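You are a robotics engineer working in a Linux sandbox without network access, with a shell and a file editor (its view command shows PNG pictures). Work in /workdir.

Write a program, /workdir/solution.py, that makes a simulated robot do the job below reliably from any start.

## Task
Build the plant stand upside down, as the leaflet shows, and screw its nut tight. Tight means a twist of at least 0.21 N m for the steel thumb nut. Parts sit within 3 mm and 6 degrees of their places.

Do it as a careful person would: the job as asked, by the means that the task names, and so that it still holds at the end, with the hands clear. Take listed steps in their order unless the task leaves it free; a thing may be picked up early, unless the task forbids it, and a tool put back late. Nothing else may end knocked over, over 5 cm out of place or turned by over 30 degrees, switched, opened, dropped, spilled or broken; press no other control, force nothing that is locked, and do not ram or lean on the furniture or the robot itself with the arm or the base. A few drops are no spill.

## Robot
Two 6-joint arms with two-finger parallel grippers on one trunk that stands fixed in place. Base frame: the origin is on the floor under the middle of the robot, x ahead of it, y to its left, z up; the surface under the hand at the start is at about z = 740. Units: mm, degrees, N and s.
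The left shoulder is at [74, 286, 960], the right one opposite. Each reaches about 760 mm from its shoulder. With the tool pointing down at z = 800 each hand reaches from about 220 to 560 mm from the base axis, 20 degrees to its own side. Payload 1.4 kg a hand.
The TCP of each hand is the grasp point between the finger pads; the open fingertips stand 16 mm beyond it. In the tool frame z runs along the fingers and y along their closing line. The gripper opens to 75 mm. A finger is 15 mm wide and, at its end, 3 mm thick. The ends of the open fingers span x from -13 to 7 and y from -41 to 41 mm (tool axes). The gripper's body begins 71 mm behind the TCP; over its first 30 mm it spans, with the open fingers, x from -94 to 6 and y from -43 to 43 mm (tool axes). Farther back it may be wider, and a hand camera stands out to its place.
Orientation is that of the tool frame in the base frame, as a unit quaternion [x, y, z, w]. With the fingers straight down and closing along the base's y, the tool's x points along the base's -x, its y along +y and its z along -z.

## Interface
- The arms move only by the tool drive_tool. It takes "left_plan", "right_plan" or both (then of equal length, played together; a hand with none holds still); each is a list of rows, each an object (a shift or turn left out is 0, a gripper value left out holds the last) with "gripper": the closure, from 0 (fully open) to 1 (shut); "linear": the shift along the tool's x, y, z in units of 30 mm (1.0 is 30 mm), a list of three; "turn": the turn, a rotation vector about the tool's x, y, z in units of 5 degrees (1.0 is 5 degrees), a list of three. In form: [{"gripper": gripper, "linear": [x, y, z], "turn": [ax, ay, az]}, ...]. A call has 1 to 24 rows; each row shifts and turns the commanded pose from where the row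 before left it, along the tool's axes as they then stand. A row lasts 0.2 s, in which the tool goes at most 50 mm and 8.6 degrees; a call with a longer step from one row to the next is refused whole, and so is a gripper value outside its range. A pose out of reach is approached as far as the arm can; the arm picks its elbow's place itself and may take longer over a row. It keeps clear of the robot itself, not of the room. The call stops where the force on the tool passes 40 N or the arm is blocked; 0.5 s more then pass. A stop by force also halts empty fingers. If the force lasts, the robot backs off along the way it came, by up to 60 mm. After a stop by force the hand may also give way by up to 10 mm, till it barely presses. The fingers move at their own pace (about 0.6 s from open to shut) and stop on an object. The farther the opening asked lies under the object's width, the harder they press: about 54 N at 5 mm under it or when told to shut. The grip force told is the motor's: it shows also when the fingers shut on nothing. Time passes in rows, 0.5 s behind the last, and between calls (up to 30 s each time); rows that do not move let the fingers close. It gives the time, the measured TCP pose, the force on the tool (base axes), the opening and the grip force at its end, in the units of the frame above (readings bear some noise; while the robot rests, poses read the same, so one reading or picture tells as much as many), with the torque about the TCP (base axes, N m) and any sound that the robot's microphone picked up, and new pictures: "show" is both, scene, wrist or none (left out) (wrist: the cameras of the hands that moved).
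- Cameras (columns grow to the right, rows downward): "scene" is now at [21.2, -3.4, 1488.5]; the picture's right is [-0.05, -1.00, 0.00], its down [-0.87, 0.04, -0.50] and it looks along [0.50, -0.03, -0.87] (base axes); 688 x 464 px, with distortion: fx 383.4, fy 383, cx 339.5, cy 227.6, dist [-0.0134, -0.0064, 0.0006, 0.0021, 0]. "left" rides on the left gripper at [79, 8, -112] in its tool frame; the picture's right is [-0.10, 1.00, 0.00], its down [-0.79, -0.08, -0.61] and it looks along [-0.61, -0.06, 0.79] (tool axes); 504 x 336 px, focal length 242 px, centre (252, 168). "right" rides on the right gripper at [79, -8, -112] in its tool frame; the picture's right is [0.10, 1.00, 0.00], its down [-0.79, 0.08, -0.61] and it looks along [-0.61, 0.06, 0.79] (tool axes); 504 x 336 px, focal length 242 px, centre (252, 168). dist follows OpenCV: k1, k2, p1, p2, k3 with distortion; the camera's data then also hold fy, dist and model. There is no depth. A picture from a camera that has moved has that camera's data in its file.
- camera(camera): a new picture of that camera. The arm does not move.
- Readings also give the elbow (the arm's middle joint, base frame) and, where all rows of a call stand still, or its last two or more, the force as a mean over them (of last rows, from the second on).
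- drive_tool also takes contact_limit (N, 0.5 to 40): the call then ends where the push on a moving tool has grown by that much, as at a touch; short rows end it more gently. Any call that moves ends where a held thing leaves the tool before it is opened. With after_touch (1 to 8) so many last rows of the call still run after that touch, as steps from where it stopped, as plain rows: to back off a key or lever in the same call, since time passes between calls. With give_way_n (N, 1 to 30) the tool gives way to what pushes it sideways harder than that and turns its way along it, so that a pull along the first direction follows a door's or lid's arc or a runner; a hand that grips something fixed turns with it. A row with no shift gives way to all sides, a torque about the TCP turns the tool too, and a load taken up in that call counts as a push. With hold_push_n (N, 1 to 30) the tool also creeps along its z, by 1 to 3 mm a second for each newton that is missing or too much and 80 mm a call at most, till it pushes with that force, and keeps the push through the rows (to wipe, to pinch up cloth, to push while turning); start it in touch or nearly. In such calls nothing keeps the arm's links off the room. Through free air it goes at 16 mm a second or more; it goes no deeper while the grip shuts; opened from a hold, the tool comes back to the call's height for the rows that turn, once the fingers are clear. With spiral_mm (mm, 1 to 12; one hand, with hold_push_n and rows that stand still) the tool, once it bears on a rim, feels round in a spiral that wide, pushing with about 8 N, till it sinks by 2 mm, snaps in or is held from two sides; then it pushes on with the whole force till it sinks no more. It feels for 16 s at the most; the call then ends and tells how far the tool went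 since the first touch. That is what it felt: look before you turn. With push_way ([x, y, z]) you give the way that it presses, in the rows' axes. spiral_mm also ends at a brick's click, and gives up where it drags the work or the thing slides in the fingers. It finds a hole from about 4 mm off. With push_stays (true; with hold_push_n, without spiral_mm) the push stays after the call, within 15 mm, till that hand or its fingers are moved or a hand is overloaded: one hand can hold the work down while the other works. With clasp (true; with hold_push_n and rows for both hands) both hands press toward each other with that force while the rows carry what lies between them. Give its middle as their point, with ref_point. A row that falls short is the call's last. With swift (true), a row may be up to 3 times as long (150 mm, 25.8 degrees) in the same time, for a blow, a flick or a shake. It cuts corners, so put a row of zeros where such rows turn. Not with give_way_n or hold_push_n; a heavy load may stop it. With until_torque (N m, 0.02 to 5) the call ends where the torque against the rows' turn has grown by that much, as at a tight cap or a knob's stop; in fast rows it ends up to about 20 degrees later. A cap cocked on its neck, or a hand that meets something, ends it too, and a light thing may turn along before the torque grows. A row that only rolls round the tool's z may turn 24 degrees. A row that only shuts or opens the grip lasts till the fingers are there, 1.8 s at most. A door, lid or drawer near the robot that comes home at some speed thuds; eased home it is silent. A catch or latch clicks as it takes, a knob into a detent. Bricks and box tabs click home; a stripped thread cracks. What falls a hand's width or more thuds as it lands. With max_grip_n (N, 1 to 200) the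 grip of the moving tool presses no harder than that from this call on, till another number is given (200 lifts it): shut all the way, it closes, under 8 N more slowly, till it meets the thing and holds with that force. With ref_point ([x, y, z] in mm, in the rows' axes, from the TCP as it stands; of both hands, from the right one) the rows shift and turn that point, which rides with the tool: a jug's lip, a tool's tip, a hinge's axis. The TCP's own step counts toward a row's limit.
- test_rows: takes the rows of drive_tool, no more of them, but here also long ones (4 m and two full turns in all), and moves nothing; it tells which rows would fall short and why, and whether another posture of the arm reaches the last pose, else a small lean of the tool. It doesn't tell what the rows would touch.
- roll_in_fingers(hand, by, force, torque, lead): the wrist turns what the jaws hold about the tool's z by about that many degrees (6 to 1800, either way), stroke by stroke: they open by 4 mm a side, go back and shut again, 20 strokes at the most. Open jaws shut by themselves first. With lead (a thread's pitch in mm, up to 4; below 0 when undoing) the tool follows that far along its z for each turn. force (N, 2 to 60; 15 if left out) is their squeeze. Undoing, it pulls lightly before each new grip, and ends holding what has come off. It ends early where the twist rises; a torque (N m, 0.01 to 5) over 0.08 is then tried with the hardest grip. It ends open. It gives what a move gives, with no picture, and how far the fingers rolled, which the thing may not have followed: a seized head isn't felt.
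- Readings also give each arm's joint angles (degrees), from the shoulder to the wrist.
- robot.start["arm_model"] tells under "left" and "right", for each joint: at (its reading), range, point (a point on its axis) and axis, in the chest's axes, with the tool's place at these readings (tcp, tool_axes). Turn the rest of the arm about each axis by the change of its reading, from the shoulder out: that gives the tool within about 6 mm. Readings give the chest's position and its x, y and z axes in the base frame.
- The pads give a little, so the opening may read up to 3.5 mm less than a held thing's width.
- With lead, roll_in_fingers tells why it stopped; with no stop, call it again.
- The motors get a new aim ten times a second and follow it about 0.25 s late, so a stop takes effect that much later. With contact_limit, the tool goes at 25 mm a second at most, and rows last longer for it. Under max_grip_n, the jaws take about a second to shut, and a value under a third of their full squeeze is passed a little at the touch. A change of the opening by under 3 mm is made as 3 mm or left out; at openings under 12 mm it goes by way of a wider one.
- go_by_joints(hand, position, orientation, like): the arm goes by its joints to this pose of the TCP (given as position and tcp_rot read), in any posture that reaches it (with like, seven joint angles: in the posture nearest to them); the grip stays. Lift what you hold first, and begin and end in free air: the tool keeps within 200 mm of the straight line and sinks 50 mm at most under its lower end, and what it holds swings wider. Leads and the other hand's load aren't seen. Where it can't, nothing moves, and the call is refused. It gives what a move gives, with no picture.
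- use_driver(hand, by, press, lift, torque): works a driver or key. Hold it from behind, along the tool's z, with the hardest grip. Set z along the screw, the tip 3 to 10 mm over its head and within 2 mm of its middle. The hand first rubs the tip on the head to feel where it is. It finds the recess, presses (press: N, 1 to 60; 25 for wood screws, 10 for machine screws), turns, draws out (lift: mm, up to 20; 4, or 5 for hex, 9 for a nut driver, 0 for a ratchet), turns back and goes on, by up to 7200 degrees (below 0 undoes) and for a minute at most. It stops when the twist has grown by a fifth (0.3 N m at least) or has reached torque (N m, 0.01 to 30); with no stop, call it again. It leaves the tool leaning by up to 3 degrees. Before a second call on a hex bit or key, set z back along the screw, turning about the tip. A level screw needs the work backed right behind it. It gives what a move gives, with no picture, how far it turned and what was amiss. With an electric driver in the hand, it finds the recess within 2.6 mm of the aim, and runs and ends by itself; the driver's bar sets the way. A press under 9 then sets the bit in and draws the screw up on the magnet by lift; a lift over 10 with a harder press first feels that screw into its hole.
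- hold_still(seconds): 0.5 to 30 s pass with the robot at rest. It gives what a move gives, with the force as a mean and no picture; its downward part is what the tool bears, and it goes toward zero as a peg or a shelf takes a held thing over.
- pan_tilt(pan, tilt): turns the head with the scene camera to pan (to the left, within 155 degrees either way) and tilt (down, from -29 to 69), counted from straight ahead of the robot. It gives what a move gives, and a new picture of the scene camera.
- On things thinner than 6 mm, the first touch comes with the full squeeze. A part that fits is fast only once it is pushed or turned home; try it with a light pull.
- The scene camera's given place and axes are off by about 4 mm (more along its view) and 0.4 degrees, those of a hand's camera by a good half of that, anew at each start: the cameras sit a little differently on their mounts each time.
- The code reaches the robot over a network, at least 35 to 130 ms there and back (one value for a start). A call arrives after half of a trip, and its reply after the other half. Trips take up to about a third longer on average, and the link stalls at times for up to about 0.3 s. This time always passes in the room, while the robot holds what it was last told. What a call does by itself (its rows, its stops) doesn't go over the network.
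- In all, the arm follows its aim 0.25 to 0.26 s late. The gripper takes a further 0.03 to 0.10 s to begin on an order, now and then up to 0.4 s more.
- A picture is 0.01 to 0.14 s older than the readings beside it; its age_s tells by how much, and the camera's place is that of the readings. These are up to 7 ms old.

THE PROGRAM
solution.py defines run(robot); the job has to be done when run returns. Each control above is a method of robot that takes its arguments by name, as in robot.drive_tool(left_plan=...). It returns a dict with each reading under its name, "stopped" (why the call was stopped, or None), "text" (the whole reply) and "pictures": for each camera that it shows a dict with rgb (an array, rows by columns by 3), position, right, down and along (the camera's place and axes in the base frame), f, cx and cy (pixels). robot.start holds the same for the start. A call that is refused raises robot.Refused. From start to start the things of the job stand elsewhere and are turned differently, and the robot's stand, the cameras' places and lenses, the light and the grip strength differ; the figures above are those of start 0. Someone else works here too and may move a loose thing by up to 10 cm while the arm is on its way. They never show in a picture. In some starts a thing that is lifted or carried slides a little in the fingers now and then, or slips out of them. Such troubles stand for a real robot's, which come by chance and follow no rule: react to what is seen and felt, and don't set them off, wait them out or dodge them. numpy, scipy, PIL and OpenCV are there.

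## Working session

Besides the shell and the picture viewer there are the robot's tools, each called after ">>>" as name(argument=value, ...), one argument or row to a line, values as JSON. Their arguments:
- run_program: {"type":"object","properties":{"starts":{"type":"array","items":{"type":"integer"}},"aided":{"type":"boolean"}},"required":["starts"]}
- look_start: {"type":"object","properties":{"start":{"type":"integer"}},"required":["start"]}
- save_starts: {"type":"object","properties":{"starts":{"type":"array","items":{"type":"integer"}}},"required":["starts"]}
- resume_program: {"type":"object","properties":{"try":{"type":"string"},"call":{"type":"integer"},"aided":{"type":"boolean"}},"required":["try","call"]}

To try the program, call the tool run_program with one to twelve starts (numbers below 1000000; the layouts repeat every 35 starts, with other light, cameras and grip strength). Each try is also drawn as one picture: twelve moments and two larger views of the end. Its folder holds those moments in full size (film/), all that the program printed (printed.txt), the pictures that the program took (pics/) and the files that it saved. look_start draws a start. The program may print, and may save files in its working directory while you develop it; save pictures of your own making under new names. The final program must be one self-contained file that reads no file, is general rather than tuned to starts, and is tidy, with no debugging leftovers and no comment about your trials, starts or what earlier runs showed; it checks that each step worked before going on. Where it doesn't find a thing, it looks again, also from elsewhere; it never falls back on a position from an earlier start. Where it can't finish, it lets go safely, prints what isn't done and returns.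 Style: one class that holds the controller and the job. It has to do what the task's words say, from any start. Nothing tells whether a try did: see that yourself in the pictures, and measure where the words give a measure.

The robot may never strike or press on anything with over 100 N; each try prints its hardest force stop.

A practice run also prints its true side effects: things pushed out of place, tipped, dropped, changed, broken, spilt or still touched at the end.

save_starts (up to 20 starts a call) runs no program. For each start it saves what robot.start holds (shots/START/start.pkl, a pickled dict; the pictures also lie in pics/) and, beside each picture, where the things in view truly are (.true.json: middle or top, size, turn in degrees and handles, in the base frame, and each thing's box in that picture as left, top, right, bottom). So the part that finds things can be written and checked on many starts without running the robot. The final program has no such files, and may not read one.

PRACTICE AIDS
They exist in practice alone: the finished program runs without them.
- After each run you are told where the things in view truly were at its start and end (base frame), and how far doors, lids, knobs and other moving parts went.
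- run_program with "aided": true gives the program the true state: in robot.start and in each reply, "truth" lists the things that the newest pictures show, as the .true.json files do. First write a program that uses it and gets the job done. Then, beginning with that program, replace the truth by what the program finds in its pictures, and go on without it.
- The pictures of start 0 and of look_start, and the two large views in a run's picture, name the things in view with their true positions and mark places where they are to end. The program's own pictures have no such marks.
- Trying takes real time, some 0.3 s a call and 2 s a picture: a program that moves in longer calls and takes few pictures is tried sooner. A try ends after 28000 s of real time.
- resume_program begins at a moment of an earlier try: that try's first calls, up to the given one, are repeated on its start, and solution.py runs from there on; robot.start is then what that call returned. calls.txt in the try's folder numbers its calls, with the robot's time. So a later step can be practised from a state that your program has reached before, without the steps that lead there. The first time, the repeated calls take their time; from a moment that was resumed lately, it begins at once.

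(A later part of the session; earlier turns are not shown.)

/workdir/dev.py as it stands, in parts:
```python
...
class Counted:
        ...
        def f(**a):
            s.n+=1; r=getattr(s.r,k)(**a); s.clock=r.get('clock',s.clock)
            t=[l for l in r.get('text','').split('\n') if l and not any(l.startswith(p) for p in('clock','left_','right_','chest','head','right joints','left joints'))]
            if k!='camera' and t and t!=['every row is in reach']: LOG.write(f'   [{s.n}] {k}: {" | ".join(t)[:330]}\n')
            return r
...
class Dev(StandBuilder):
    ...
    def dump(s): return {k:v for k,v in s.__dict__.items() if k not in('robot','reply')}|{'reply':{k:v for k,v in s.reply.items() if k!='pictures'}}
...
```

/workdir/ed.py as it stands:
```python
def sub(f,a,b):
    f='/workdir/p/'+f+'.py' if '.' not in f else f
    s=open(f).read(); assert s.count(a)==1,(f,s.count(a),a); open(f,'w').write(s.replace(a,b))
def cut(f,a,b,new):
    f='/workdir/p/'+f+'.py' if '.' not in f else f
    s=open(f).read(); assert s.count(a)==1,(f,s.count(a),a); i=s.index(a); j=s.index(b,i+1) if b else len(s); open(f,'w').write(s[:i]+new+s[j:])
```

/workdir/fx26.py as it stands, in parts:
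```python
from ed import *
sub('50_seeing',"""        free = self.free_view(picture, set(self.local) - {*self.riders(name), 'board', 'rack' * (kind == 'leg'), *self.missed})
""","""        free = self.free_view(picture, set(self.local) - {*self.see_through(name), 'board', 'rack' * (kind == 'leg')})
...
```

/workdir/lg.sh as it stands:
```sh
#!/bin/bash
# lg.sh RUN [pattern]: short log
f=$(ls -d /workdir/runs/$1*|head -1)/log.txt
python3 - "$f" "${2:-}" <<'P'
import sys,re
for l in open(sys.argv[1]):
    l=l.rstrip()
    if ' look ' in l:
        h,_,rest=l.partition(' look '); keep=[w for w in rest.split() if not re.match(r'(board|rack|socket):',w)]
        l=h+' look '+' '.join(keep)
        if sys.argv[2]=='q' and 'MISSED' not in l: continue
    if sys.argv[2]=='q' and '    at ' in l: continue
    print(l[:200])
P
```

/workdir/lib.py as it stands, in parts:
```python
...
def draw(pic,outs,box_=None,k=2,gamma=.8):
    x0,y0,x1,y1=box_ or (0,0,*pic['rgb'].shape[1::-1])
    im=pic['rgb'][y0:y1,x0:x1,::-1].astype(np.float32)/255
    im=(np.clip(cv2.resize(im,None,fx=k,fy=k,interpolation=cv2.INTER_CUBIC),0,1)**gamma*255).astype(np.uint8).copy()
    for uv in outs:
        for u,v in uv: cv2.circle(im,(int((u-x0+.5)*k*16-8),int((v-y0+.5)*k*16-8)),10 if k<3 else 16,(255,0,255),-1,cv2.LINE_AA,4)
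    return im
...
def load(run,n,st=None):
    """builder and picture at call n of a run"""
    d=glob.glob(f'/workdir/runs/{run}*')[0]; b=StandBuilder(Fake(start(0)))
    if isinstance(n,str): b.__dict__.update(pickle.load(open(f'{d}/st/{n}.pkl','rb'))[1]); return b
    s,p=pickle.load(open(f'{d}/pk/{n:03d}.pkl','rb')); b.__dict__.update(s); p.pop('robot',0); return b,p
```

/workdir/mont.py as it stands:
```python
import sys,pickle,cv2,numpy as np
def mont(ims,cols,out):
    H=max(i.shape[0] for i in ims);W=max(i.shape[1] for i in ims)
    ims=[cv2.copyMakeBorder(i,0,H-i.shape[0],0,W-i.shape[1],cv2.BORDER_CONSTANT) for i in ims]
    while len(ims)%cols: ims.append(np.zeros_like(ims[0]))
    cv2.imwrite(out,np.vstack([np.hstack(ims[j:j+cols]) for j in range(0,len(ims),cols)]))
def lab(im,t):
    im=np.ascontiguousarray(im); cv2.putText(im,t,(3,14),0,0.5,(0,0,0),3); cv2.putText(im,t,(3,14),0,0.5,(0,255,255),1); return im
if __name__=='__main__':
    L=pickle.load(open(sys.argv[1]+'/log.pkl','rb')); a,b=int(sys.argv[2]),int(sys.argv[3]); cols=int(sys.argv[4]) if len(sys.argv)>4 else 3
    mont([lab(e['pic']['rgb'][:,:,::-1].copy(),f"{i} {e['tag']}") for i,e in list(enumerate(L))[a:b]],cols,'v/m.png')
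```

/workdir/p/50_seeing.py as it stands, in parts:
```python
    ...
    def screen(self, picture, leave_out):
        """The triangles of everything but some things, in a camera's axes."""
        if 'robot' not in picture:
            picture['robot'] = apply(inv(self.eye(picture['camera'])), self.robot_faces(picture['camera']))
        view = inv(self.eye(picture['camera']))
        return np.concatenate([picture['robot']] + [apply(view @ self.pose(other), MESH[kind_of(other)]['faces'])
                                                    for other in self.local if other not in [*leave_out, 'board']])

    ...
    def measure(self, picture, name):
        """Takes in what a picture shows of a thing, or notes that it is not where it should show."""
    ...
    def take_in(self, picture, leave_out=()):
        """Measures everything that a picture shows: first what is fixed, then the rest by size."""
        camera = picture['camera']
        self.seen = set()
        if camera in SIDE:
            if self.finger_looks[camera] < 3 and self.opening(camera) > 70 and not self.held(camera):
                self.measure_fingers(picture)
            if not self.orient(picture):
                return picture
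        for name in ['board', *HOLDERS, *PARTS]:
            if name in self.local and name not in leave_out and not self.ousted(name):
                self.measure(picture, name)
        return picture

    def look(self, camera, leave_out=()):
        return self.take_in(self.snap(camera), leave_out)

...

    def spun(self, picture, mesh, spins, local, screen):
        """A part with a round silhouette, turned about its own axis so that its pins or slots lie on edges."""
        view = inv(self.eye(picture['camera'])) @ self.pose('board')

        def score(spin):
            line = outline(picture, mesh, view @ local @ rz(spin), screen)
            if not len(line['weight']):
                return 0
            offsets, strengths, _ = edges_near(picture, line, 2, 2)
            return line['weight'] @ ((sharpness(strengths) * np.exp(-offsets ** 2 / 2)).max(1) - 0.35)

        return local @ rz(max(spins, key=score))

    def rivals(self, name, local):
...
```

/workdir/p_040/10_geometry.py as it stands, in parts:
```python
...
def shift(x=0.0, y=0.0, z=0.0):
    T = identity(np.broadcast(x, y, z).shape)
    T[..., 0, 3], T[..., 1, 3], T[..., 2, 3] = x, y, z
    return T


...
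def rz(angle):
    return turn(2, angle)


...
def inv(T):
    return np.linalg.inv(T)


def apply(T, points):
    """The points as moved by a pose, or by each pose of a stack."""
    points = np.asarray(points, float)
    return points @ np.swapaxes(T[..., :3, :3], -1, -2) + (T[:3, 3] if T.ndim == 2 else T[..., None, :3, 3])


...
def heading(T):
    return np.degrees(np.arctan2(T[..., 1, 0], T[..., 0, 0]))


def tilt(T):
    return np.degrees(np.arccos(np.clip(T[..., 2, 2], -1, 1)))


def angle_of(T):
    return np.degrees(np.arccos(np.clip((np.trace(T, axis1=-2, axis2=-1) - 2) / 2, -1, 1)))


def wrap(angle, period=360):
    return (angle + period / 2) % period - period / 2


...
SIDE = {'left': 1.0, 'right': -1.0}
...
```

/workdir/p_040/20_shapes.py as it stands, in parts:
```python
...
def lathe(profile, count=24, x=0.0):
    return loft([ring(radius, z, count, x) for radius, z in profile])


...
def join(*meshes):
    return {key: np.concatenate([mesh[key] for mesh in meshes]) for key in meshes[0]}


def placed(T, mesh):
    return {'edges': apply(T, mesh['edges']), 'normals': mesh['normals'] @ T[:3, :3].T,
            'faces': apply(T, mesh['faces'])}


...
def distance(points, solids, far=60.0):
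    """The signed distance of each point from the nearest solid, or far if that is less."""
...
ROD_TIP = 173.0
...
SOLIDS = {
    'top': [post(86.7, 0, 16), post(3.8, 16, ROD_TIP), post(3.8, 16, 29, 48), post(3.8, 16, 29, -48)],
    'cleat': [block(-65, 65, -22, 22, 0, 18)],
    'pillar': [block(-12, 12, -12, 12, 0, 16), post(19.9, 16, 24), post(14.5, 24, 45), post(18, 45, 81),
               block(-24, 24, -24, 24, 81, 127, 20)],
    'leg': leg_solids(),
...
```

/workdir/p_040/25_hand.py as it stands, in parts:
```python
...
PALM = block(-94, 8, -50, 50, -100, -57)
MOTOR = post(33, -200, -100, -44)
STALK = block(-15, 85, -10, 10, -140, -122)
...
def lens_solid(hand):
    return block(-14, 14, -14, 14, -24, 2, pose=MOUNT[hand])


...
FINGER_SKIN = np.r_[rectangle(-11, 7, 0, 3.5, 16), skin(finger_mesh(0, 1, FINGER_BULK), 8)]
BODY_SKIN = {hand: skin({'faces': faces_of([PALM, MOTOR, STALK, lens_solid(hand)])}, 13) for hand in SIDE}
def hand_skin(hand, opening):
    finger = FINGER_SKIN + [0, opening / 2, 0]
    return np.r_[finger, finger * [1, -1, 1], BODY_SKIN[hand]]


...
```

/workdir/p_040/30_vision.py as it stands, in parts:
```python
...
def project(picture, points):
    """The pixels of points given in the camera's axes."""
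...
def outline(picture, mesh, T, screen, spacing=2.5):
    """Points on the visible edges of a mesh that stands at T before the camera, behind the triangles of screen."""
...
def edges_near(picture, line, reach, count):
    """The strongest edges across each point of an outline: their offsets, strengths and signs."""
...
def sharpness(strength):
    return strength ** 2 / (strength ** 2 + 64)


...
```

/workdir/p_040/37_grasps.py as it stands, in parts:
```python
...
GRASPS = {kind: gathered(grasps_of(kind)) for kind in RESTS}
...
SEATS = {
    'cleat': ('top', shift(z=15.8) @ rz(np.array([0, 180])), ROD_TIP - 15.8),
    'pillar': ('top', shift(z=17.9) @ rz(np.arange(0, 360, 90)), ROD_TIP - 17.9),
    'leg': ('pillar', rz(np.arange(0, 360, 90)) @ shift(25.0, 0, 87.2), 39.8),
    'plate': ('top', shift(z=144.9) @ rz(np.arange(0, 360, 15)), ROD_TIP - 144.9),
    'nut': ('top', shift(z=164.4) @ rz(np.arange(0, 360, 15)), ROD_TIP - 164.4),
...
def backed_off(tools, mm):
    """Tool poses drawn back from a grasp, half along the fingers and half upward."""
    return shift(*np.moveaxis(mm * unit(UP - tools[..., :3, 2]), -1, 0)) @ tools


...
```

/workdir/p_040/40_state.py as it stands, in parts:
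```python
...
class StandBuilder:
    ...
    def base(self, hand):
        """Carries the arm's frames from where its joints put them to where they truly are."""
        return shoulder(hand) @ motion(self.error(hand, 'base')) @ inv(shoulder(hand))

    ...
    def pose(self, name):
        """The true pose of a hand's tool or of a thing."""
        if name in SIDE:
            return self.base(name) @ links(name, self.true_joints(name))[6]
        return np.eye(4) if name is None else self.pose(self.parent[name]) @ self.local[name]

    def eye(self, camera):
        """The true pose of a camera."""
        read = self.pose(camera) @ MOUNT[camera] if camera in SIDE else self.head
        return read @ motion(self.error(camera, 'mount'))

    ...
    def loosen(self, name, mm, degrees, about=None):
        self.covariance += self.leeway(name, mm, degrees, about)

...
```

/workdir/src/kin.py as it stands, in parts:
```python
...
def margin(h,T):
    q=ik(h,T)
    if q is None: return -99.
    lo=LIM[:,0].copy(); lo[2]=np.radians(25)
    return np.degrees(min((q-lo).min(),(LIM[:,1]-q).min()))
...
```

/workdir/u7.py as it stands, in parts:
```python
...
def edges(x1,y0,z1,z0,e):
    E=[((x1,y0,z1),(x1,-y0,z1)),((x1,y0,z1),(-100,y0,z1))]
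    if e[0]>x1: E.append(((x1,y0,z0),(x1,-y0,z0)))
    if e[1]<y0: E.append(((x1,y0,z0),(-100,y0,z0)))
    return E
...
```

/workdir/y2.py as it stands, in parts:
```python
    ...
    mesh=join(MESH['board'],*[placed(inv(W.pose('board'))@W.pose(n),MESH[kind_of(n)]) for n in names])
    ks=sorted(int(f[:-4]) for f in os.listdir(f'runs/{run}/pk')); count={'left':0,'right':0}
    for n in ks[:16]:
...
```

View /workdir/v/m.png

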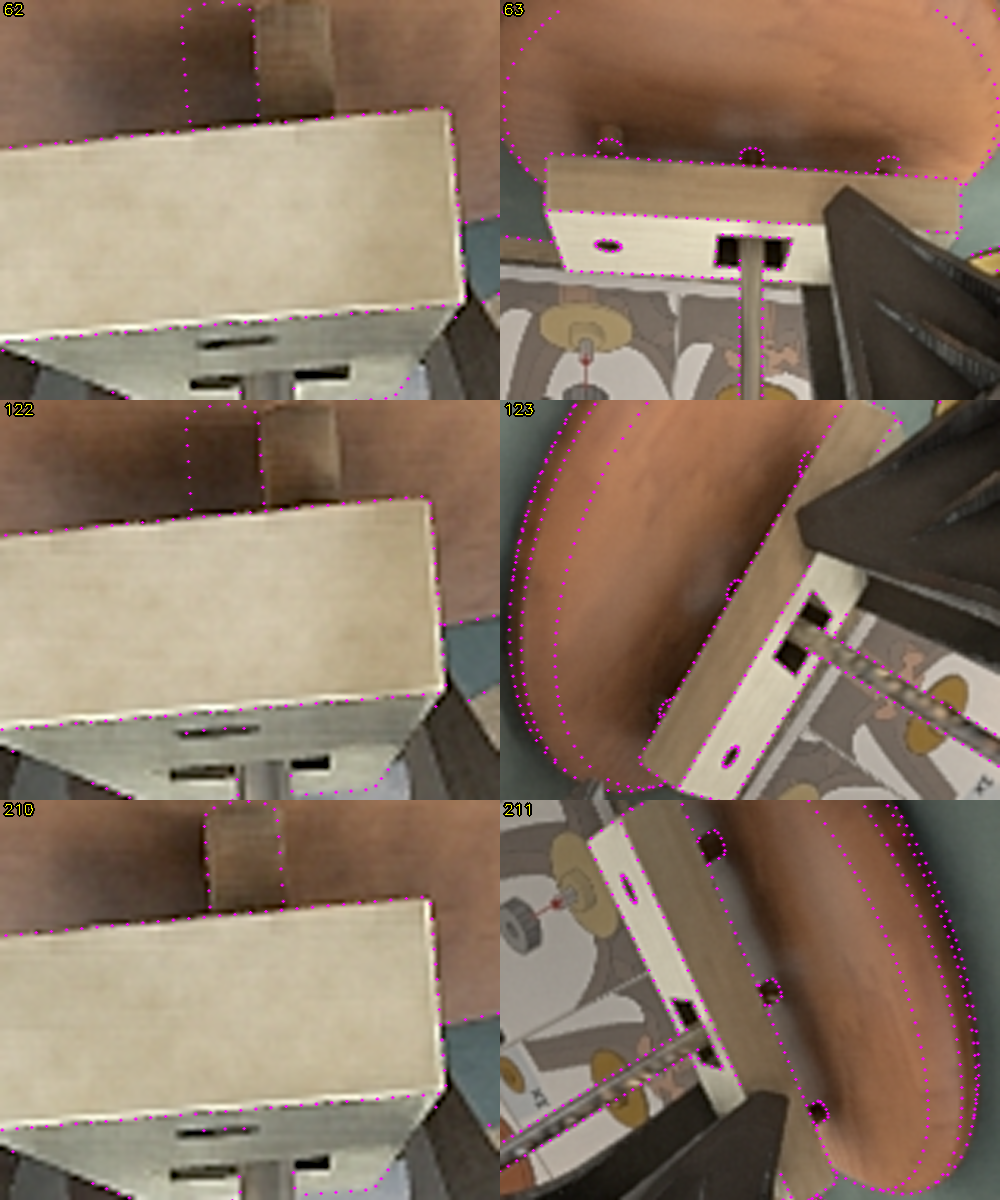

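```bash
cd /workdir; export OMP_NUM_THREADS=1 OPENBLAS_NUM_THREADS=1; grep -n "^MESH" -A6 p/20_shapes.py; grep -n "def outline" -A32 p/30_vision.py | cut -d- -f2-; cat > y7.py <<'EOF'
from lib import *
PINS=join(*[placed(shift(x),lathe([(3.9,16),(3.9,29.5)])) for x in (-48,48)]) if 0 else None
EOF
```

```text
164:MESH = {
165-    'top': join(lathe([(83.1, 0), (86.85, 4.1), (86.8, 8.9), (80.8, 15.7)], 72),
166-                lathe([(3.8, 15.7), (3.8, ROD_TIP - 2), (3, ROD_TIP)], 12),
167-                *[lathe([(3.75, 15.7), (3.75, 26), (3, 29)], 12, x) for x in (-48, 48)]),
168-    'cleat': join(box(-65, 65, -22, 22, 0, 18),
169-                  *[rim(hole, UP * way) for z, way in ((18, 1), (0, -1))
170-                    for hole in (square(12.2, z), ring(4.25, z, x=48), ring(4.25, z, x=-48))]),
44:def outline(picture, mesh, T, screen, spacing=2.5):
    """Points on the visible edges of a mesh that stands at T before the camera, behind the triangles of screen."""
    edges, normals = apply(T, mesh['edges']), mesh['normals'] @ T[:3, :3].T
    middle, run = edges.mean(1), edges[:, 1] - edges[:, 0]
    facing = -(normals * unit(middle)[:, None]).sum(2)
    border = facing.prod(1) < 0
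    crease = (normals.prod(1).sum(1) < 0.8) & (facing.max(1) > 0.12)
    steps = np.linalg.norm(np.cross(run, middle), axis=1) / np.maximum((middle ** 2).sum(1), 3600)
    steps *= picture['f'] / spacing
    count = np.maximum(np.round(steps), 1).astype(int) * ((border | crease) & (steps > 0.05))
    edge = np.repeat(np.arange(len(edges)), count)
    share = (np.arange(len(edge)) - (np.cumsum(count) - count)[edge] + 0.5) / count[edge]
    points = edges[edge, 0] + run[edge] * share[:, None]
    keep = (points[:, 2] > 20) & in_picture(picture, project(picture, points))
    keep[keep] = ~hidden(points[keep], np.concatenate([screen, apply(T, mesh['faces'])]))
    edge, points = edge[keep], points[keep]
    pixels = project(picture, points)
    across = unit(project(picture, points + 1e-3 * run[edge]) - pixels)[:, ::-1] * [1, -1]
    outward = project(picture, points + 1e-2 * normals[edge].sum(1)) - pixels
    across *= np.where((across * outward).sum(1) < 0, -1, 1)[:, None]
    nudges = [apply(T @ motion(1e-5 * step) @ inv(T), points) for step in np.eye(6)]
    slopes = ((project(picture, np.array(nudges)) - pixels) * across).sum(2).T / 1e-5
    return {'pixels': pixels, 'across': across, 'slopes': slopes, 'border': border[edge],
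            'weight': np.minimum(steps[edge] / count[edge], 1)}


def edges_near(picture, line, reach, count):
    """The strongest edges across each point of an outline: their offsets, strengths and signs."""
    if 'smooth' not in picture:
        picture['smooth'] = cv2.GaussianBlur(np.float32(picture['rgb']), (0, 0), 0.6)
    offsets = np.arange(-reach - 1, reach + 1.01, 0.5)
    along = line['across'][:, ::-1] * [-1, 1]
    colours = 0
```

```bash
cd /workdir; export OMP_NUM_THREADS=1 OPENBLAS_NUM_THREADS=1; cat > y7.py <<'EOF'
from lib import *
PINS=join(*[lathe([(3.75, 15.7), (3.75, 26), (3, 29)], 12, x) for x in (-48, 48)])
spins=np.arange(-30,30.1,1.5)
def scores(b,p):
    view=inv(b.eye(p['camera']))@b.pose('top'); scr=b.screen(p,['top']); out=[];L=[]
    for s in spins:
        line=outline(p,PINS,view@rz(s),scr)
        if not len(line['weight']): out.append(0);L.append(0); continue
        o,st,_=edges_near(p,line,2,2)
        out.append(line['weight']@((sharpness(st)*np.exp(-o**2/2)).max(1)-0.35)); L.append(line['weight'].sum())
    return np.array(out),np.array(L)
runs=sorted(d for d in os.listdir('runs') if d[:3] in('035','039','040') and os.path.exists(f'runs/{d}/st/cleat_done.pkl'))
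R=[]
for run in runs[int(sys.argv[1])::2]:
    end=pickle.load(open(f'runs/{run}/st/cleat_done.pkl','rb'))[0]
    for n in sorted(int(f[:-4]) for f in os.listdir(f'runs/{run}/pk')):
        if n>end-3 or n<5: continue
        b,p=load(run,n)
        if p['camera']=='scene' or 'top' not in b.local or b.parent['top']!='board' or 'cleat' in b.fitted: continue
        b.take_in(p)
        if 'top' not in b.seen: continue
        s,L=scores(b,p); near=np.abs(spins)<=3.1
        R.append((run,n,p['camera'],b.parent.get('cleat'),s[near].max(),s[~near].max(),spins[~near][s[~near].argmax()],L[20]))
pickle.dump(R,open(f'y7_{sys.argv[1]}.pkl','wb'))
EOF
python y7.py 0 & python y7.py 1; wait; python - <<'EOF'
import pickle,numpy as np
R=pickle.load(open('/workdir/y7_0.pkl','rb'))+pickle.load(open('/workdir/y7_1.pkl','rb'))
print(len(R),'median near',np.median([r[4] for r in R]),'median far',np.median([r[5] for r in R]))
for r in sorted(R):
    if r[5]>r[4]+1: print(r[0][:3]+r[0][9:],r[1],r[2][0],r[3],'%.1f %.1f spin %.0f len %.0f'%r[4:])
EOF
```

```text
616 median near 5.633018069519505 median far 1.1069177170622604
035100 39 r right 0.0 1.4 spin 27 len 0
035103 61 l left 0.0 1.8 spin 30 len 0
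035104 57 l left 0.0 1.2 spin -27 len 0
035108 58 l left 0.0 2.1 spin -26 len 0
035112 60 l left 0.0 2.0 spin -26 len 0
035117 86 l left 0.0 2.1 spin 30 len 0
035172 58 r right 0.0 1.3 spin -27 len 0
039257 79 l left 0.0 2.0 spin -30 len 0
039258 62 l left 0.0 1.4 spin 30 len 0
039258 74 l left 0.0 1.7 spin -30 len 0
039258 86 l left 0.0 1.8 spin -28 len 0
039260 41 l left 0.0 1.8 spin -27 len 0
039261 63 l left 0.0 1.6 spin 30 len 0
039263 37 l left 0.0 2.4 spin -28 len 0
039264 39 l left 0.0 1.1 spin -28 len 0
039266 43 l left 0.0 1.6 spin -26 len 0
039267 5 l board 0.6 5.2 spin -9 len 9
039267 7 l board 3.5 8.2 spin -9 len 19
039267 9 l board 2.3 7.7 spin -9 len 14
039267 12 r board -0.9 4.5 spin -10 len 9
039267 14 r board 2.0 13.4 spin -9 len 24
039267 16 r board 3.4 10.1 spin -9 len 19
039267 19 l board 1.8 12.7 spin -9 len 21
039267 22 l board 3.7 14.0 spin -9 len 29
039267 24 l board 5.1 12.0 spin -8 len 31
039267 32 l board 7.0 12.7 spin -9 len 26
039267 35 l board 3.9 14.0 spin -9 len 29
039267 37 l board 4.6 11.5 spin -8 len 30
039267 41 l left 0.7 14.1 spin -9 len 31
039267 47 r left 5.8 15.3 spin -8 len 32
039267 50 l left 0.0 12.8 spin -9 len 32
039267 51 r left -0.4 2.1 spin -10 len 9
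039267 62 l left 2.4 6.3 spin -9 len 21
039267 63 r left -0.8 2.0 spin -9 len 11
039267 74 l left 1.1 6.9 spin -9 len 19
039267 95 r left 1.3 12.6 spin -9 len 32
039267 98 l left 1.9 12.8 spin -9 len 32
039267 99 r left 0.8 6.6 spin -9 len 17
039267 110 l left 3.6 7.1 spin -9 len 19
039267 122 l left 3.2 7.9 spin -9 len 19
039267 141 r left 1.6 15.3 spin -10 len 36
039267 144 l left -0.1 11.6 spin -9 len 32
039267 145 r left 2.0 15.8 spin -9 len 36
039267 156 l left 2.2 6.3 spin -9 len 17
039267 157 r left -1.5 9.2 spin -9 len 22
039267 168 l left 3.4 7.2 spin -9 len 21
039267 169 r left 0.4 10.8 spin -9 len 26
040269 52 l left 0.0 2.4 spin -28 len 0
040271 57 l left 0.0 1.9 spin 30 len 0
040273 160 l left 0.0 1.2 spin -24 len 0
040274 24 l board 0.0 1.2 spin -28 len 0
040276 67 l left 0.0 1.5 spin -28 len 0
040277 48 r right 0.0 1.7 spin 27 len 0
040279 64 l left 0.0 1.6 spin -27 len 0
040292 81 l left 0.0 1.5 spin -27 len 0
```

```bash
cd /workdir; export OMP_NUM_THREADS=1 OPENBLAS_NUM_THREADS=1; cat > fx27.py <<'EOF'
from ed import *
sub('20_shapes',"MESH = {\n","PINS = join(*[lathe([(3.75, 15.7), (3.75, 26), (3, 29)], 12, x) for x in (-48, 48)])\nMESH = {\n")
sub('20_shapes',"(3, ROD_TIP)], 12),\n                *[lathe([(3.75, 15.7), (3.75, 26), (3, 29)], 12, x) for x in (-48, 48)]),","(3, ROD_TIP)], 12), PINS),")
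cut('50_seeing',"    def spun(self,","        view = inv(",'''    def spun(self, picture, mesh, spins, local, screen, margin=0):
        """A part with a round silhouette, turned about its own axis so that its pins or slots lie on edges.

        A turn of more than a few degrees has to be better by a margin.
        """
''')
sub('50_seeing',"        return local @ rz(max(spins, key=score))\n",'''        return local @ rz(max(spins, key=lambda spin: score(spin) - margin * (abs(spin) > 4)))

    def check_pins(self, picture):
        """Only its pins show how the bare top is turned, and an outline may cling to a pin's wrong side."""
        local = self.spun(picture, PINS, np.arange(-90, 90, 2), self.local['top'], self.screen(picture, ['top']), 4)
        if angle_of(inv(local) @ self.local['top']) > 5:
            self.local['top'] = local
            self.loosen('top', 0, (0, 0, 2))
            self.measure(picture, 'top')
''')
sub('50_seeing',"""                self.measure(picture, name)
        return picture
""","""                self.measure(picture, name)
        if camera in SIDE and 'top' in self.seen and self.parent['top'] == 'board' and not self.fitted:
            self.check_pins(picture)
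        return picture
""")
EOF
python fx27.py; cat > y8.py <<'EOF'
from lib import *
runs=sorted(d for d in os.listdir('runs') if d[:3] in('034','035','039','040') and os.path.exists(f'runs/{d}/st/cleat_done.pkl'))
k=0;t=0
for run in runs[int(sys.argv[1])::2]:
    end=pickle.load(open(f'runs/{run}/st/cleat_done.pkl','rb'))[0]
    for n in sorted(int(f[:-4]) for f in os.listdir(f'runs/{run}/pk')):
        if n>end or n<5 or (run.endswith('267') and n>30): continue
        b,p=load(run,n)
        if p['camera']=='scene' or 'top' not in b.local: continue
        h=heading(b.local['top']); t0=time.process_time(); b.take_in(p); t+=time.process_time()-t0; k+=1
        if abs(wrap(heading(b.local['top'])-h,360))>4: print(run,n,round(h,1),round(heading(b.local['top']),1))
print(k,t/k)
EOF
python y8.py 0 & python y8.py 1; wait
```

```text
035_start172 58 90.3 54.4
463 0.29648774887688983
039_start267 7 99.3 91.0
039_start267 9 99.2 90.3
039_start267 12 99.1 89.1
039_start267 14 99.1 90.0
039_start267 16 98.8 89.7
039_start267 19 98.6 90.3
039_start267 22 98.6 90.1
039_start267 24 98.6 90.3
464 0.3074596897198274
```

```bash
cd /workdir; export OMP_NUM_THREADS=1 OPENBLAS_NUM_THREADS=1; cat > fx28.py <<'EOF'
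from ed import *
cut('50_seeing',"        local = self.spun(picture, PINS,","            self.local['top'] = local",'''        screen = self.screen(picture, ['top'])
        shown = outline(picture, PINS, inv(self.eye(picture['camera'])) @ self.pose('top'), screen)['weight'].sum()
        local = self.spun(picture, PINS, np.arange(-90, 90, 2), self.local['top'], screen, 4)
        if shown > 8 and angle_of(inv(local) @ self.local['top']) > 5:
''')
EOF
python fx28.py; python y8.py 0 & python y8.py 1; wait
for r in 040_start273 039_start258; do ./lg.sh $r | awk '/take cleat/{f=1} /cleat_done/{exit} f' | grep -v " look .*doubt [0-9.]* *$" | sed -E 's/(leg[1-4]|plate|nut|pillar):[0-9.\/]+ ?//g; s/WIDE- ?//g; s/ +/ /g' | cut -c1-110 | head -60; echo =====; done
```

```text
463 0.3006831703866084
039_start267 7 99.3 91.0
039_start267 9 99.2 90.3
039_start267 12 99.1 89.1
039_start267 14 99.1 90.0
039_start267 16 98.8 89.7
039_start267 19 98.6 90.3
039_start267 22 98.6 90.1
039_start267 24 98.6 90.3
464 0.3117262121831898
[38 80s] take cleat left lean 0 [-54. 0. 19.]
[42 89s] look left doubt 0.5 top:0.66/246/8 cleat:0.97/229/1 
[44 90s] look left doubt 0.5 top:0.64/199/2 cleat:0.96/196/2 
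[46 93s] took True gap 43.5 [ 0. -0. 0.4 -0. 0.1 0. ]
 [47] drive_tool: stopped in row 7 (left hand): the held thing left the tool; the commanded pose is now the me
[49 99s] look scene top:0.71/214/1 cleat:0.44/98/10 cleat:0.58/99/4 
[52 104s] look left doubt 0.4 top:0.65/388/2 
[52 104s] find cleat True [350. 169.9 752.4] yaw 7 tilt 1 cleat:0.97/206/2
[52 104s] locate cleat True
[52 104s] take cleat left lean 0 [-54. 0. 19.]
[55 112s] look left doubt 0.4 top:0.67/244/2 cleat:0.97/231/1 
[57 113s] look left doubt 0.4 top:0.64/204/6 cleat:0.96/198/1
[61 116s] took True gap 43.3 [ 0.1 0. -0.5 -0. -0.1 -0. ]
[63 118s] look left doubt 0.4 top:0.61/305/1 cleat:0.91/161/1 
[63 118s] MARK cleat_held
[65 123s] look left doubt 0.8 top:0.66/277/1 cleat:0.83/159/2 
[71 136s] look right doubt 0.6 top:0.84/163/0 cleat:0.87/144/8 
[71 136s] MARK cleat_gate
[72 138s] at [ 3.5 3. 56.7 1.8 -2.2 -0.4] want [ 0. -0.1 5.9] push 0.0
[73 138s] look left doubt 0.7 top:0.57/333/36 top:0.58/333/30 cleat:0.84/156/1 MISSED board
[74 138s] look right doubt 0.6 top:0.84/162/4 cleat:0.85/144/52 cleat:0.86/138/1 
[75 140s] at [ 2. -0.1 56.5 1.6 -1.8 -0.4] want [-0.1 -0.1 -5.2] push 1.5
[75 140s] enter cleat False
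[76 146s] at [ 0.4 -2.3 119.8 -0.3 -0.4 -0.2] want [ 1.6 -0.5 138.8] push 0.0
[77 147s] at [ 1.5 -1.2 145.4 0.3 -0.9 -0.3] want [ 2. -0.6 162.8] push 0.0
[78 149s] at [ -0.5 0.6 161.3 -0.5 0.6 0.1] want [ 0. -0. 171.9] push 0.0
[79 149s] look left doubt 0.7 top:0.64/273/8 cleat:0.81/162/8 
[80 150s] at [ -1.1 0.5 142.3 -0.7 0.7 0.4] want [ 0.1 -0. 150.1] push 0.0
[81 154s] at [ 3.1 2.8 59.4 2. -1.6 0.3] want [ 0.2 0. 20.2] push 0.0
[84 157s] look right doubt 0.5 top:0.73/273/1 cleat:0.86/163/4 
[84 157s] MARK cleat_gate
[86 158s] at [ 7. 2.8 55.1 1.6 -2.6 0.2] want [ 0. -0.1 6. ] push 0.0
[87 158s] look left doubt 0.6 top:0.55/354/41 top:0.56/354/33 cleat:0.82/159/3 MISSED board
[88 158s] SLID cleat right [ 0.8 0.2 -3.1 -0.1 0.3 -0.1]
[88 158s] look right doubt 0.5 top:0.70/273/10 cleat:0.42/169/7 cleat:0.85/161/0 
[90 162s] at [ 7. 0.7 55.4 1.6 -3.2 0.2] want [-0.1 -0.1 -5.2] push 1.5
[90 162s] enter cleat False
[92 168s] at [ 3.7 0.5 120.4 -0.1 -1.5 0.3] want [ 6.1 0.3 138.8] push 0.0
[94 169s] at [ 5.2 2.1 144.8 0.4 -1.9 0.3] want [ 7.2 0.5 162.9] push 0.0
[97 175s] at [ -1.9 0.2 161.5 -0.6 0.5 -0. ] want [ 0. -0. 171.8] push 0.0
[98 175s] look left doubt 0.6 top:0.62/281/7 cleat:0.86/163/7 
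[98 175s] move part cleat [347.5 2.2 937.4] -> [336.8 171.3 751.8] [0. 0. 1.]
[99 196s] at [-169.8 -30.1 7.4 0.3 0.5 126.1] want [-168.8 -27.4 12.5] push 0.0
[100 196s] look left doubt 0.5 top:0.57/254/6 cleat:0.93/167/20 
[102 198s] at [-168.9 -31.4 -18.5 0.2 0.5 126.4] want [-168.9 -29.2 -16.2] push 0.0
[104 200s] at [-168.9 -31.2 -28.1 0.2 0.3 126.6] want [-168.9 -29.3 -29.3] push 0.5
[111 204s] look left doubt 0.5 top:0.59/253/3 cleat:0.97/218/1 
[114 207s] look left doubt 0.4 top:0.59/169/4 
[114 207s] find cleat True [335.2 171.1 752.6] yaw 30 tilt 1 cleat:0.98/242/0
[114 207s] locate cleat True
[116 212s] look left doubt 0.4 cleat:0.97/177/4 
[116 212s] find top True [346.2 -0. 752.2] yaw 83 tilt 0 top:0.68/425/0
[116 212s] locate top True
[116 212s] move stand [346.2 -0. 752.2] 83 -> [346.1 0.1 751.3] 68
[116 212s] take top left lean 10 [ 1.2 1.2 167. ]
[119 218s] look left doubt 0.6 top:0.68/255/4 
[121 220s] look left doubt 0.5 top:0.70/284/5 
[123 223s] took True gap 6.8 [ 0.6 0. 1.2 -0.1 -0. 0.1]
[132 232s] look left doubt 0.6 top:0.69/266/7 
[132 232s] stand at [347.8 -1.1 752.4] 68
=====
[42 89s] take cleat left lean 30 [41. 0. 21.4]
[45 94s] look left doubt 0.7 cleat:0.98/216/0 
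[47 96s] look left doubt 0.7 cleat:0.96/238/4
[49 98s] took True gap 43.5 [ 0.1 0. 0.5 -0. 0.2 -0. ]
[51 100s] look left doubt 0.8 cleat:0.94/216/6 
[51 100s] MARK cleat_held
[54 109s] look left doubt 0.7 top:0.58/123/0 cleat:0.93/217/1 
[59 120s] look right doubt 0.6 top:0.65/249/1 cleat:0.92/182/4 
[59 120s] MARK cleat_gate
[61 122s] at [ 1.2 0.7 4.9 0.3 -0.1 -0.1] want [ 0. -0. 6.] push 0.0
[62 122s] look left doubt 0.5 top:0.59/369/3 cleat:0.94/205/3
[63 122s] look right doubt 0.5 top:0.66/256/0 cleat:0.92/174/3 
[65 125s] at [ 1.5 -0.8 -0.4 -0.1 0.1 0.3] want [ 0. -0. -5.] push 1.5
[67 128s] at [ 1.6 -1.2 -0.6 -0.2 -0.1 0.5] want [-0.7 0.4 -3.4] push 2.5
[69 130s] at [-0.5 -0.6 -0.4 0.1 -0.1 0.3] want [-0.7 0.4 -5. ] push 1.5
[71 133s] at [-1. -0.1 -0.7 -0.1 0.2 0.2] want [-0.6 1.4 -3.4] push 2.5
[73 134s] at [-0.3 2.4 2.2 0.8 0.3 0.3] want [-0. -0. 6.] push 0.0
[74 134s] look left doubt 0.6 top:0.60/377/3 cleat:0.94/203/0
[75 134s] look right doubt 0.5 top:0.66/256/2 cleat:0.92/174/1 
[77 137s] at [-1.7 0.7 -0.4 -0.5 0. -0.3] want [-0.7 1.5 -5. ] push 1.5
[79 140s] at [-1.2 1.1 -0.6 -0.5 -0.1 -0.3] want [ 0.2 1.1 -3.4] push 2.5
[81 142s] at [-1.6 0.4 -0.2 -0.4 -0. -0.1] want [ 0.1 1.1 -5. ] push 1.5
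[83 145s] at [-1.3 1.6 -0.8 -0.6 -0. -0.4] want [ 0.6 1.5 -3.2] push 2.5
[85 146s] at [-1.6 1.1 3.4 0.1 -0.1 -0.2] want [-0.1 0. 6. ] push 0.0
[86 146s] look left doubt 0.6 top:0.57/380/0 cleat:0.94/199/0
[87 146s] look right doubt 0.5 top:0.66/260/0 cleat:0.93/174/4 
[89 149s] at [-0.6 1.8 -1. -0.4 -0.1 -0.3] want [ 0.6 1.5 -5. ] push 1.5
[91 152s] at [ 0.5 1.5 -1.4 -0.3 -0.1 -0.1] want [ 0.8 0.9 -3.9] push 2.5
[93 154s] at [-0.3 -0.8 -1. -0.5 0. 0. ] want [ 0.7 0.9 -5. ] push 1.5
[95 157s] at [ 0.5 2.4 -2. -0.3 0.2 -0.3] want [ 1.3 1.5 -3.9] push 2.5
[95 157s] enter cleat False
[97 162s] at [ -1.2 3.1 139.4 -0.4 0.4 -0.5] want [ 0.2 2.3 140.2] push 0.0
[98 164s] at [ -0.4 2.3 164.1 -0.5 0.5 -0.4] want [ 0.1 2.4 164.2] push 0.0
[100 170s] at [ 0.3 0.3 173.3 -0.2 0. -0.1] want [ -0. 0. 172.] push 0.0
[101 170s] look left doubt 0.7 top:0.62/122/0 cleat:0.93/217/1 
[102 171s] at [ -0.1 -0.2 151.9 -0.2 0.1 -0. ] want [ -0.1 0. 150. ] push 0.0
[103 175s] at [-0.6 -1.8 21.2 -0.1 0.1 -0.1] want [-0.2 0.1 20. ] push 0.0
[106 180s] look right doubt 0.5 top:0.63/327/7 cleat:0.93/206/3 
[106 180s] MARK cleat_gate
[107 182s] at [ 1.5 -0.7 3.5 -0. -0.4 0.2] want [ 0.1 -0. 6. ] push 0.0
[108 182s] look left doubt 0.4 top:0.58/369/1 cleat:0.94/206/2 
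[109 182s] look right doubt 0.5 top:0.61/288/4 cleat:0.94/184/5 
[110 184s] at [ 1.3 -2.2 -0.6 -0.3 -0. 0.2] want [ 0. -0. -5.] push 1.5
[111 187s] at [ 1.4 -2.1 -0.5 -0.6 -0. 0.1] want [-0.6 1.1 -3.6] push 2.5
[112 190s] at [ 0.9 0.4 -9.2 0.2 -0.6 0. ] want [-0.6 1.1 -5. ] push 1.5
[112 190s] enter cleat True
[114 191s] at [ 0.5 -0.9 -13.2 0. -0.3 0. ] want [ 0. -0. -14.2] push 0.5
[116 192s] at [ 0.3 -0.8 -13.5 -0.1 -0.3 0.1] want [ 0. -0. -14.2] push 2.0
[122 196s] look left doubt 0.6 top:0.61/364/1 cleat:0.97/206/2
[123 196s] look right doubt 0.4 top:0.63/312/3 cleat:0.82/218/3 
[123 196s] cleat seated at [-0.5 -0.6 0.4] False
=====Traceback (most recent call last):
  File "<stdin>", line 9, in <module>
BrokenPipeError: [Errno 32] Broken pipe
Traceback (most recent call last):
  File "<stdin>", line 9, in <module>
BrokenPipeError: [Errno 32] Broken pipe
```

```bash
cd /workdir; export OMP_NUM_THREADS=1 OPENBLAS_NUM_THREADS=1; cat p/25_hand.py; cat > y6.py <<'EOF'
from lib import *
ims=[]
for n in (71,74,84,88):
    b,p=load('040_start273',n); b.take_in(p)
    v=inv(b.eye(p['camera'])); im=draw(p,[project(p,apply(v@b.pose('left'),hand_skin('left',44)))],None,1.3,.6); ims.append(lab(im,str(n)))
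    print(n,'rod tip in tool',apply(inv(b.pose('left'))@b.pose('top'),(0,0,ROD_TIP)),b.joints['left'], b.reply['left_ft_force'])
cv2.imwrite('v/m.png',np.vstack([np.hstack(ims[i:i+2]) for i in (0,2)]))
EOF
python y6.py
```

```text
# ---------------------------------------------------------------- the robot's body
# A finger's sections, from its tip to its root: z, the two ends in x, and the inner and outer face in y.

FINGER = np.array([(14.5, -5.3, 6.3, 0, 2.4), (1.6, -16.3, 6.3, -0.15, 4.6), (-13.4, -29.8, 6.3, 0.7, 7.5),
                   (-33.4, -47.9, 6.3, 2, 16.1), (-56.4, -86, 6.3, 3.4, 25.5)])
FINGER_BULK = np.array([(16, -11, 7, 0, 3.5), (1.6, -18, 7.3, 0, 5.6), (-13.4, -31, 7.5, 0, 8.7),
                        (-33.4, -50, 7.5, 0, 17.5), (-56.4, -90, 7.5, 0, 27), (-70, -90, 7.5, 0, 28)])
FULL_OPENING = 75.0
PALM = block(-94, 8, -50, 50, -100, -57)
MOTOR = post(33, -200, -100, -44)
STALK = block(-15, 85, -10, 10, -140, -122)
ARM_SOLIDS = [post(48, -110, 45), post(48, -45, 305), block(-98, 35, -42, 42, -35, 275, 35),
              block(-94, 42, -38, 38, -35, 110, 30)]
ARM_BALLS = [(1, 50, [(0, 0, 130), (0, 0, 200), (0, 0, 264)]),
             (2, 48, [(-45, 0, 30), (-60, 0, 85), (-60, 0, 140), (-60, 0, 195), (-60, 0, 245)]),
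             (3, 45, [(0, 0, 37), (0, 0, 74), (-61, 0, 71)])]
BEAM = block(-200, 155, -434.5, 434.5, 785, 870)
TRUNK = [BEAM, post(32, 870, 1500, -59)]
HAND_BALLS = np.array([(x, y * side, z, radius) for side in (1, -1) for x, y, z, radius in
                       ((-5, 33, -5, 27), (-9, 45, -57, 31), (-72, 45, -63, 32), (83, 5, -125, 26))]
                      + [(-44, 0, -131, 40), (-53, 0, -186, 40)])


def finger_mesh(opening, side, sections):
    return loft([rectangle(x0, x1, side * (opening / 2 + inner), side * (opening / 2 + outer), z)
                 for z, x0, x1, inner, outer in sections])


def fingers_mesh(opening, sections):
    return join(finger_mesh(opening, 1, sections), finger_mesh(opening, -1, sections))


def lens_solid(hand):
    return block(-14, 14, -14, 14, -24, 2, pose=MOUNT[hand])


def finger_solids(opening):
    return [block(root[1], root[2], *sorted((s * opening / 2, s * (opening / 2 + root[4]))), root[0], tip[0])
            for tip, root in zip(FINGER_BULK, FINGER_BULK[1:]) for s in (1, -1)]


def moved_solids(T, solids):
    return [(T @ pose, half, rounding) for pose, half, rounding in solids]


def faces_of(solids):
    return np.concatenate([loft(corners(solid))['faces'] for solid in solids])


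FINGER_SKIN = np.r_[rectangle(-11, 7, 0, 3.5, 16), skin(finger_mesh(0, 1, FINGER_BULK), 8)]
BODY_SKIN = {hand: skin({'faces': faces_of([PALM, MOTOR, STALK, lens_solid(hand)])}, 13) for hand in SIDE}


def hand_skin(hand, opening):
    finger = FINGER_SKIN + [0, opening / 2, 0]
    return np.r_[finger, finger * [1, -1, 1], BODY_SKIN[hand]]


def body_room(hand, q):
    """For each row of joint readings: how far the hand is from the robot's body, and the wrist from the first axis."""
    frames = links(hand, q)
    balls = apply(frames[6], HAND_BALLS[:, :3])
    fixed = distance(balls.reshape(-1, 3), [TRUNK[1], post(41, -110, 20, pose=shoulder(hand))], 90)
    fixed = np.minimum(fixed, distance(balls.reshape(-1, 3), [BEAM], 90) + 7).reshape(balls.shape[:2])
    on_arm = apply(inv(frames[1]) @ frames[6], HAND_BALLS[:, :3])
    upper_arm = np.linalg.norm(on_arm - np.clip(on_arm[..., 2:], 0, 264) * UP, axis=2) - 38
    wrist_out = ((frames[4] - frames[0])[:, :3, 3] * frames[0][:, :3, 0]).sum(1)
    return np.minimum((np.minimum(fixed, upper_arm) - HAND_BALLS[:, 3]).min(1), wrist_out - 50)


71 rod tip in tool [-54.03  -1.04 -65.46] [ 46.56  31.88  91.13  51.98  88.5  -49.38] [-2.4, 2.2, 17.5]
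74 rod tip in tool [-52.5    0.25 -66.17] [ 46.62  32.11  91.79  50.71  88.16 -49.34] [-3.8, 5.6, 27.6]
84 rod tip in tool [-53.87  -0.49 -65.03] [ 46.6   31.21  92.33  50.42  87.83 -48.64] [-2.8, 3.0, 19.9]
88 rod tip in tool [-52.39   0.28 -65.48] [ 45.84  30.84  94.09  47.62  85.63 -49.16] [-4.9, 5.2, 27.7]
```

View /workdir/v/m.png

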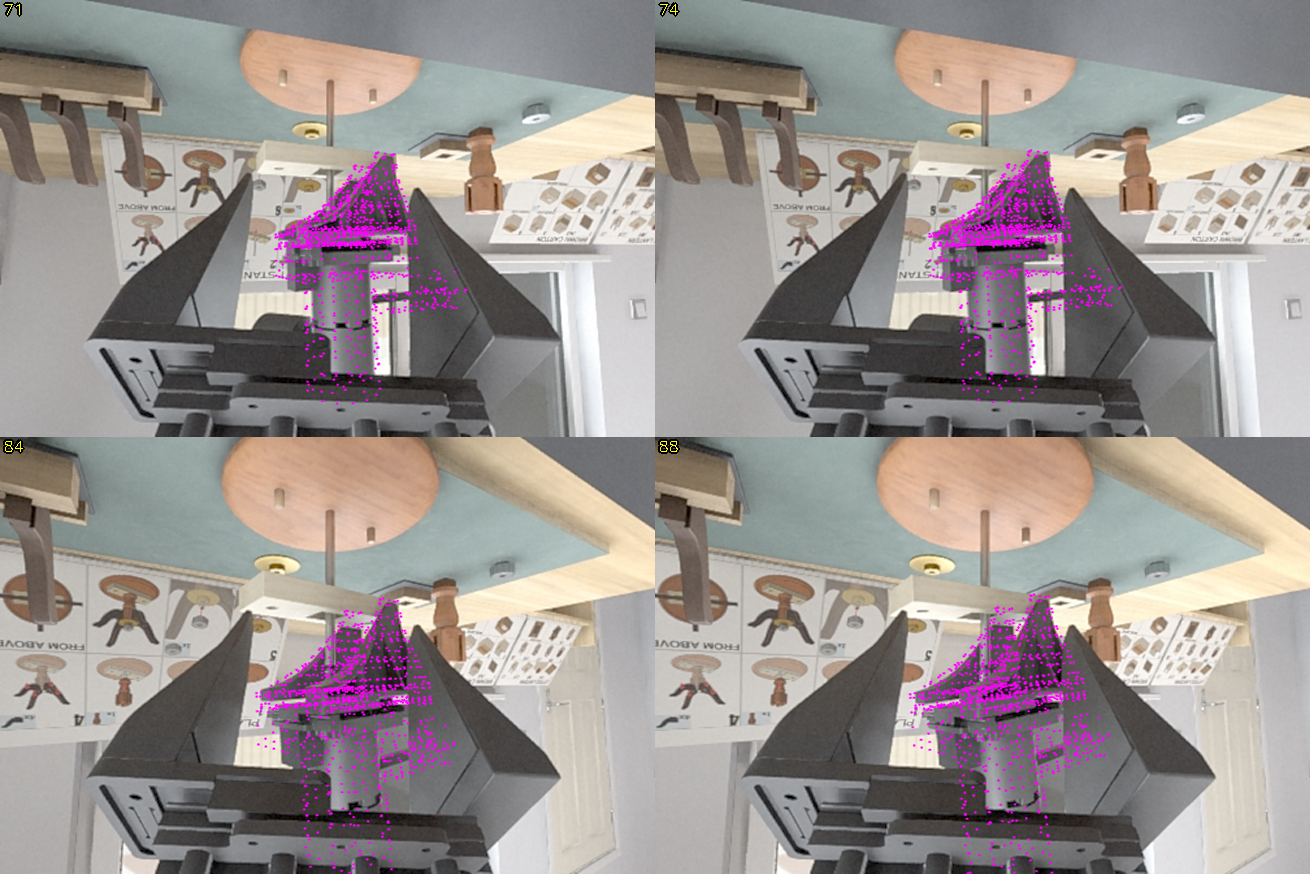

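```bash
cd /workdir; export OMP_NUM_THREADS=1 OPENBLAS_NUM_THREADS=1; cat > y9.py <<'EOF'
from lib import *
print(len(BODY_SKIN['left']),len(FINGER_SKIN))
rod=SOLIDS['top'][1]; axis=np.c_[np.zeros((60,2)),np.linspace(16,ROD_TIP,60)]
for kind in ('cleat','pillar','plate','nut','leg'):
    parent,seats,depth=SEATS[kind]; base=np.eye(4) if parent=='top' else SEATS['pillar'][1][0]
    way=base@shift(z=np.linspace(depth+15,0,4))@seats[0]; bad=[]; ok=0
    for g,w,c in zip(*GRASPS[kind]):
        tools=way@g; tools=np.r_[tools,backed_off(tools[-1:],30)]
        pts=hand_skin('left',w+12); pts=pts[pts[:,2]<=-5]
        if distance(apply(tools,pts).reshape(-1,3),[rod],12).min()<=1: continue
        ok+=1
        dense=base@shift(z=np.linspace(depth+15,0,30))@seats[0]@g
        e=distance(apply(inv(dense),axis).reshape(-1,3),[PALM,MOTOR,STALK,lens_solid('left')],20).min()-3.8
        if e<-1: bad.append((round(g[0,3]),round(g[2,3]),round(180-tilt(g)),round(e)))
    print(kind,ok,len(bad),bad[:14])
EOF
python y9.py; grep -n "def clearance" -A22 p/60_moving.py | cut -d- -f2-
```

```text
481 285
cleat 188 118 [(-50, 21, 25, -25), (-54, 19, 0, -27), (-57, 21, 15, -9), (-56, 20, 10, -10), (-55, 20, 5, -12), (-54, 19, 0, -12), (-51, 20, 15, -12), (-45, 21, 20, -25), (-49, 20, 5, -25), (-51, 21, 20, -5), (-51, 21, 15, -10), (-49, 20, 5, -12), (-46, 20, 10, -12), (-39, 21, 15, -25)]
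pillar 784 0 []
plate 240 0 []
nut 864 0 []
leg 273 3 [(21, 35, 40, -2), (18, 32, 60, -2), (28, 17, 175, -13)]
133:    def clearance(self, hand, q, points, solids):
        """For each row of joint readings: how far the arm, and points that ride with its tool, are from solids."""
        frames = self.base(hand) @ np.array(links(hand, q + self.joint_error(hand, q)))
        result = distance(apply(frames[6], points).reshape(-1, 3), solids, 40).reshape(len(q), len(points)).min(1)
        result = np.minimum(result, body_room(hand, q) - 3)
        balls = np.concatenate([apply(frames[link], centres) for link, _, centres in ARM_BALLS], 1)
        radii = np.concatenate([[radius] * len(centres) for _, radius, centres in ARM_BALLS])
        return np.minimum(result, (distance(balls.reshape(-1, 3), solids, 90).reshape(balls.shape[:2]) - radii).min(1))

    def doubt(self, hand):
        """How unsure the tool's place over the board is, in mm."""
        slopes = self.relative_slopes(hand, self.slopes('board'))[:3]
        return np.sqrt(np.trace(slopes @ self.covariance @ slopes.T))

    def route(self, hand, goal, count, margin):
        """Joint readings from here to a goal, between which the arm and its load keep clear. None if none.

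        The way leads over poses above its ends and so many random ones.
        """
        start, solids = self.wanted[hand], self.obstacles(hand)
        points = np.r_[hand_skin(hand, self.opening(hand)), self.carried(hand),
                       self.carried(hand)[::2] - 10 * self.pose(hand)[2, :3]]
        ends = np.array([start, goal])
```

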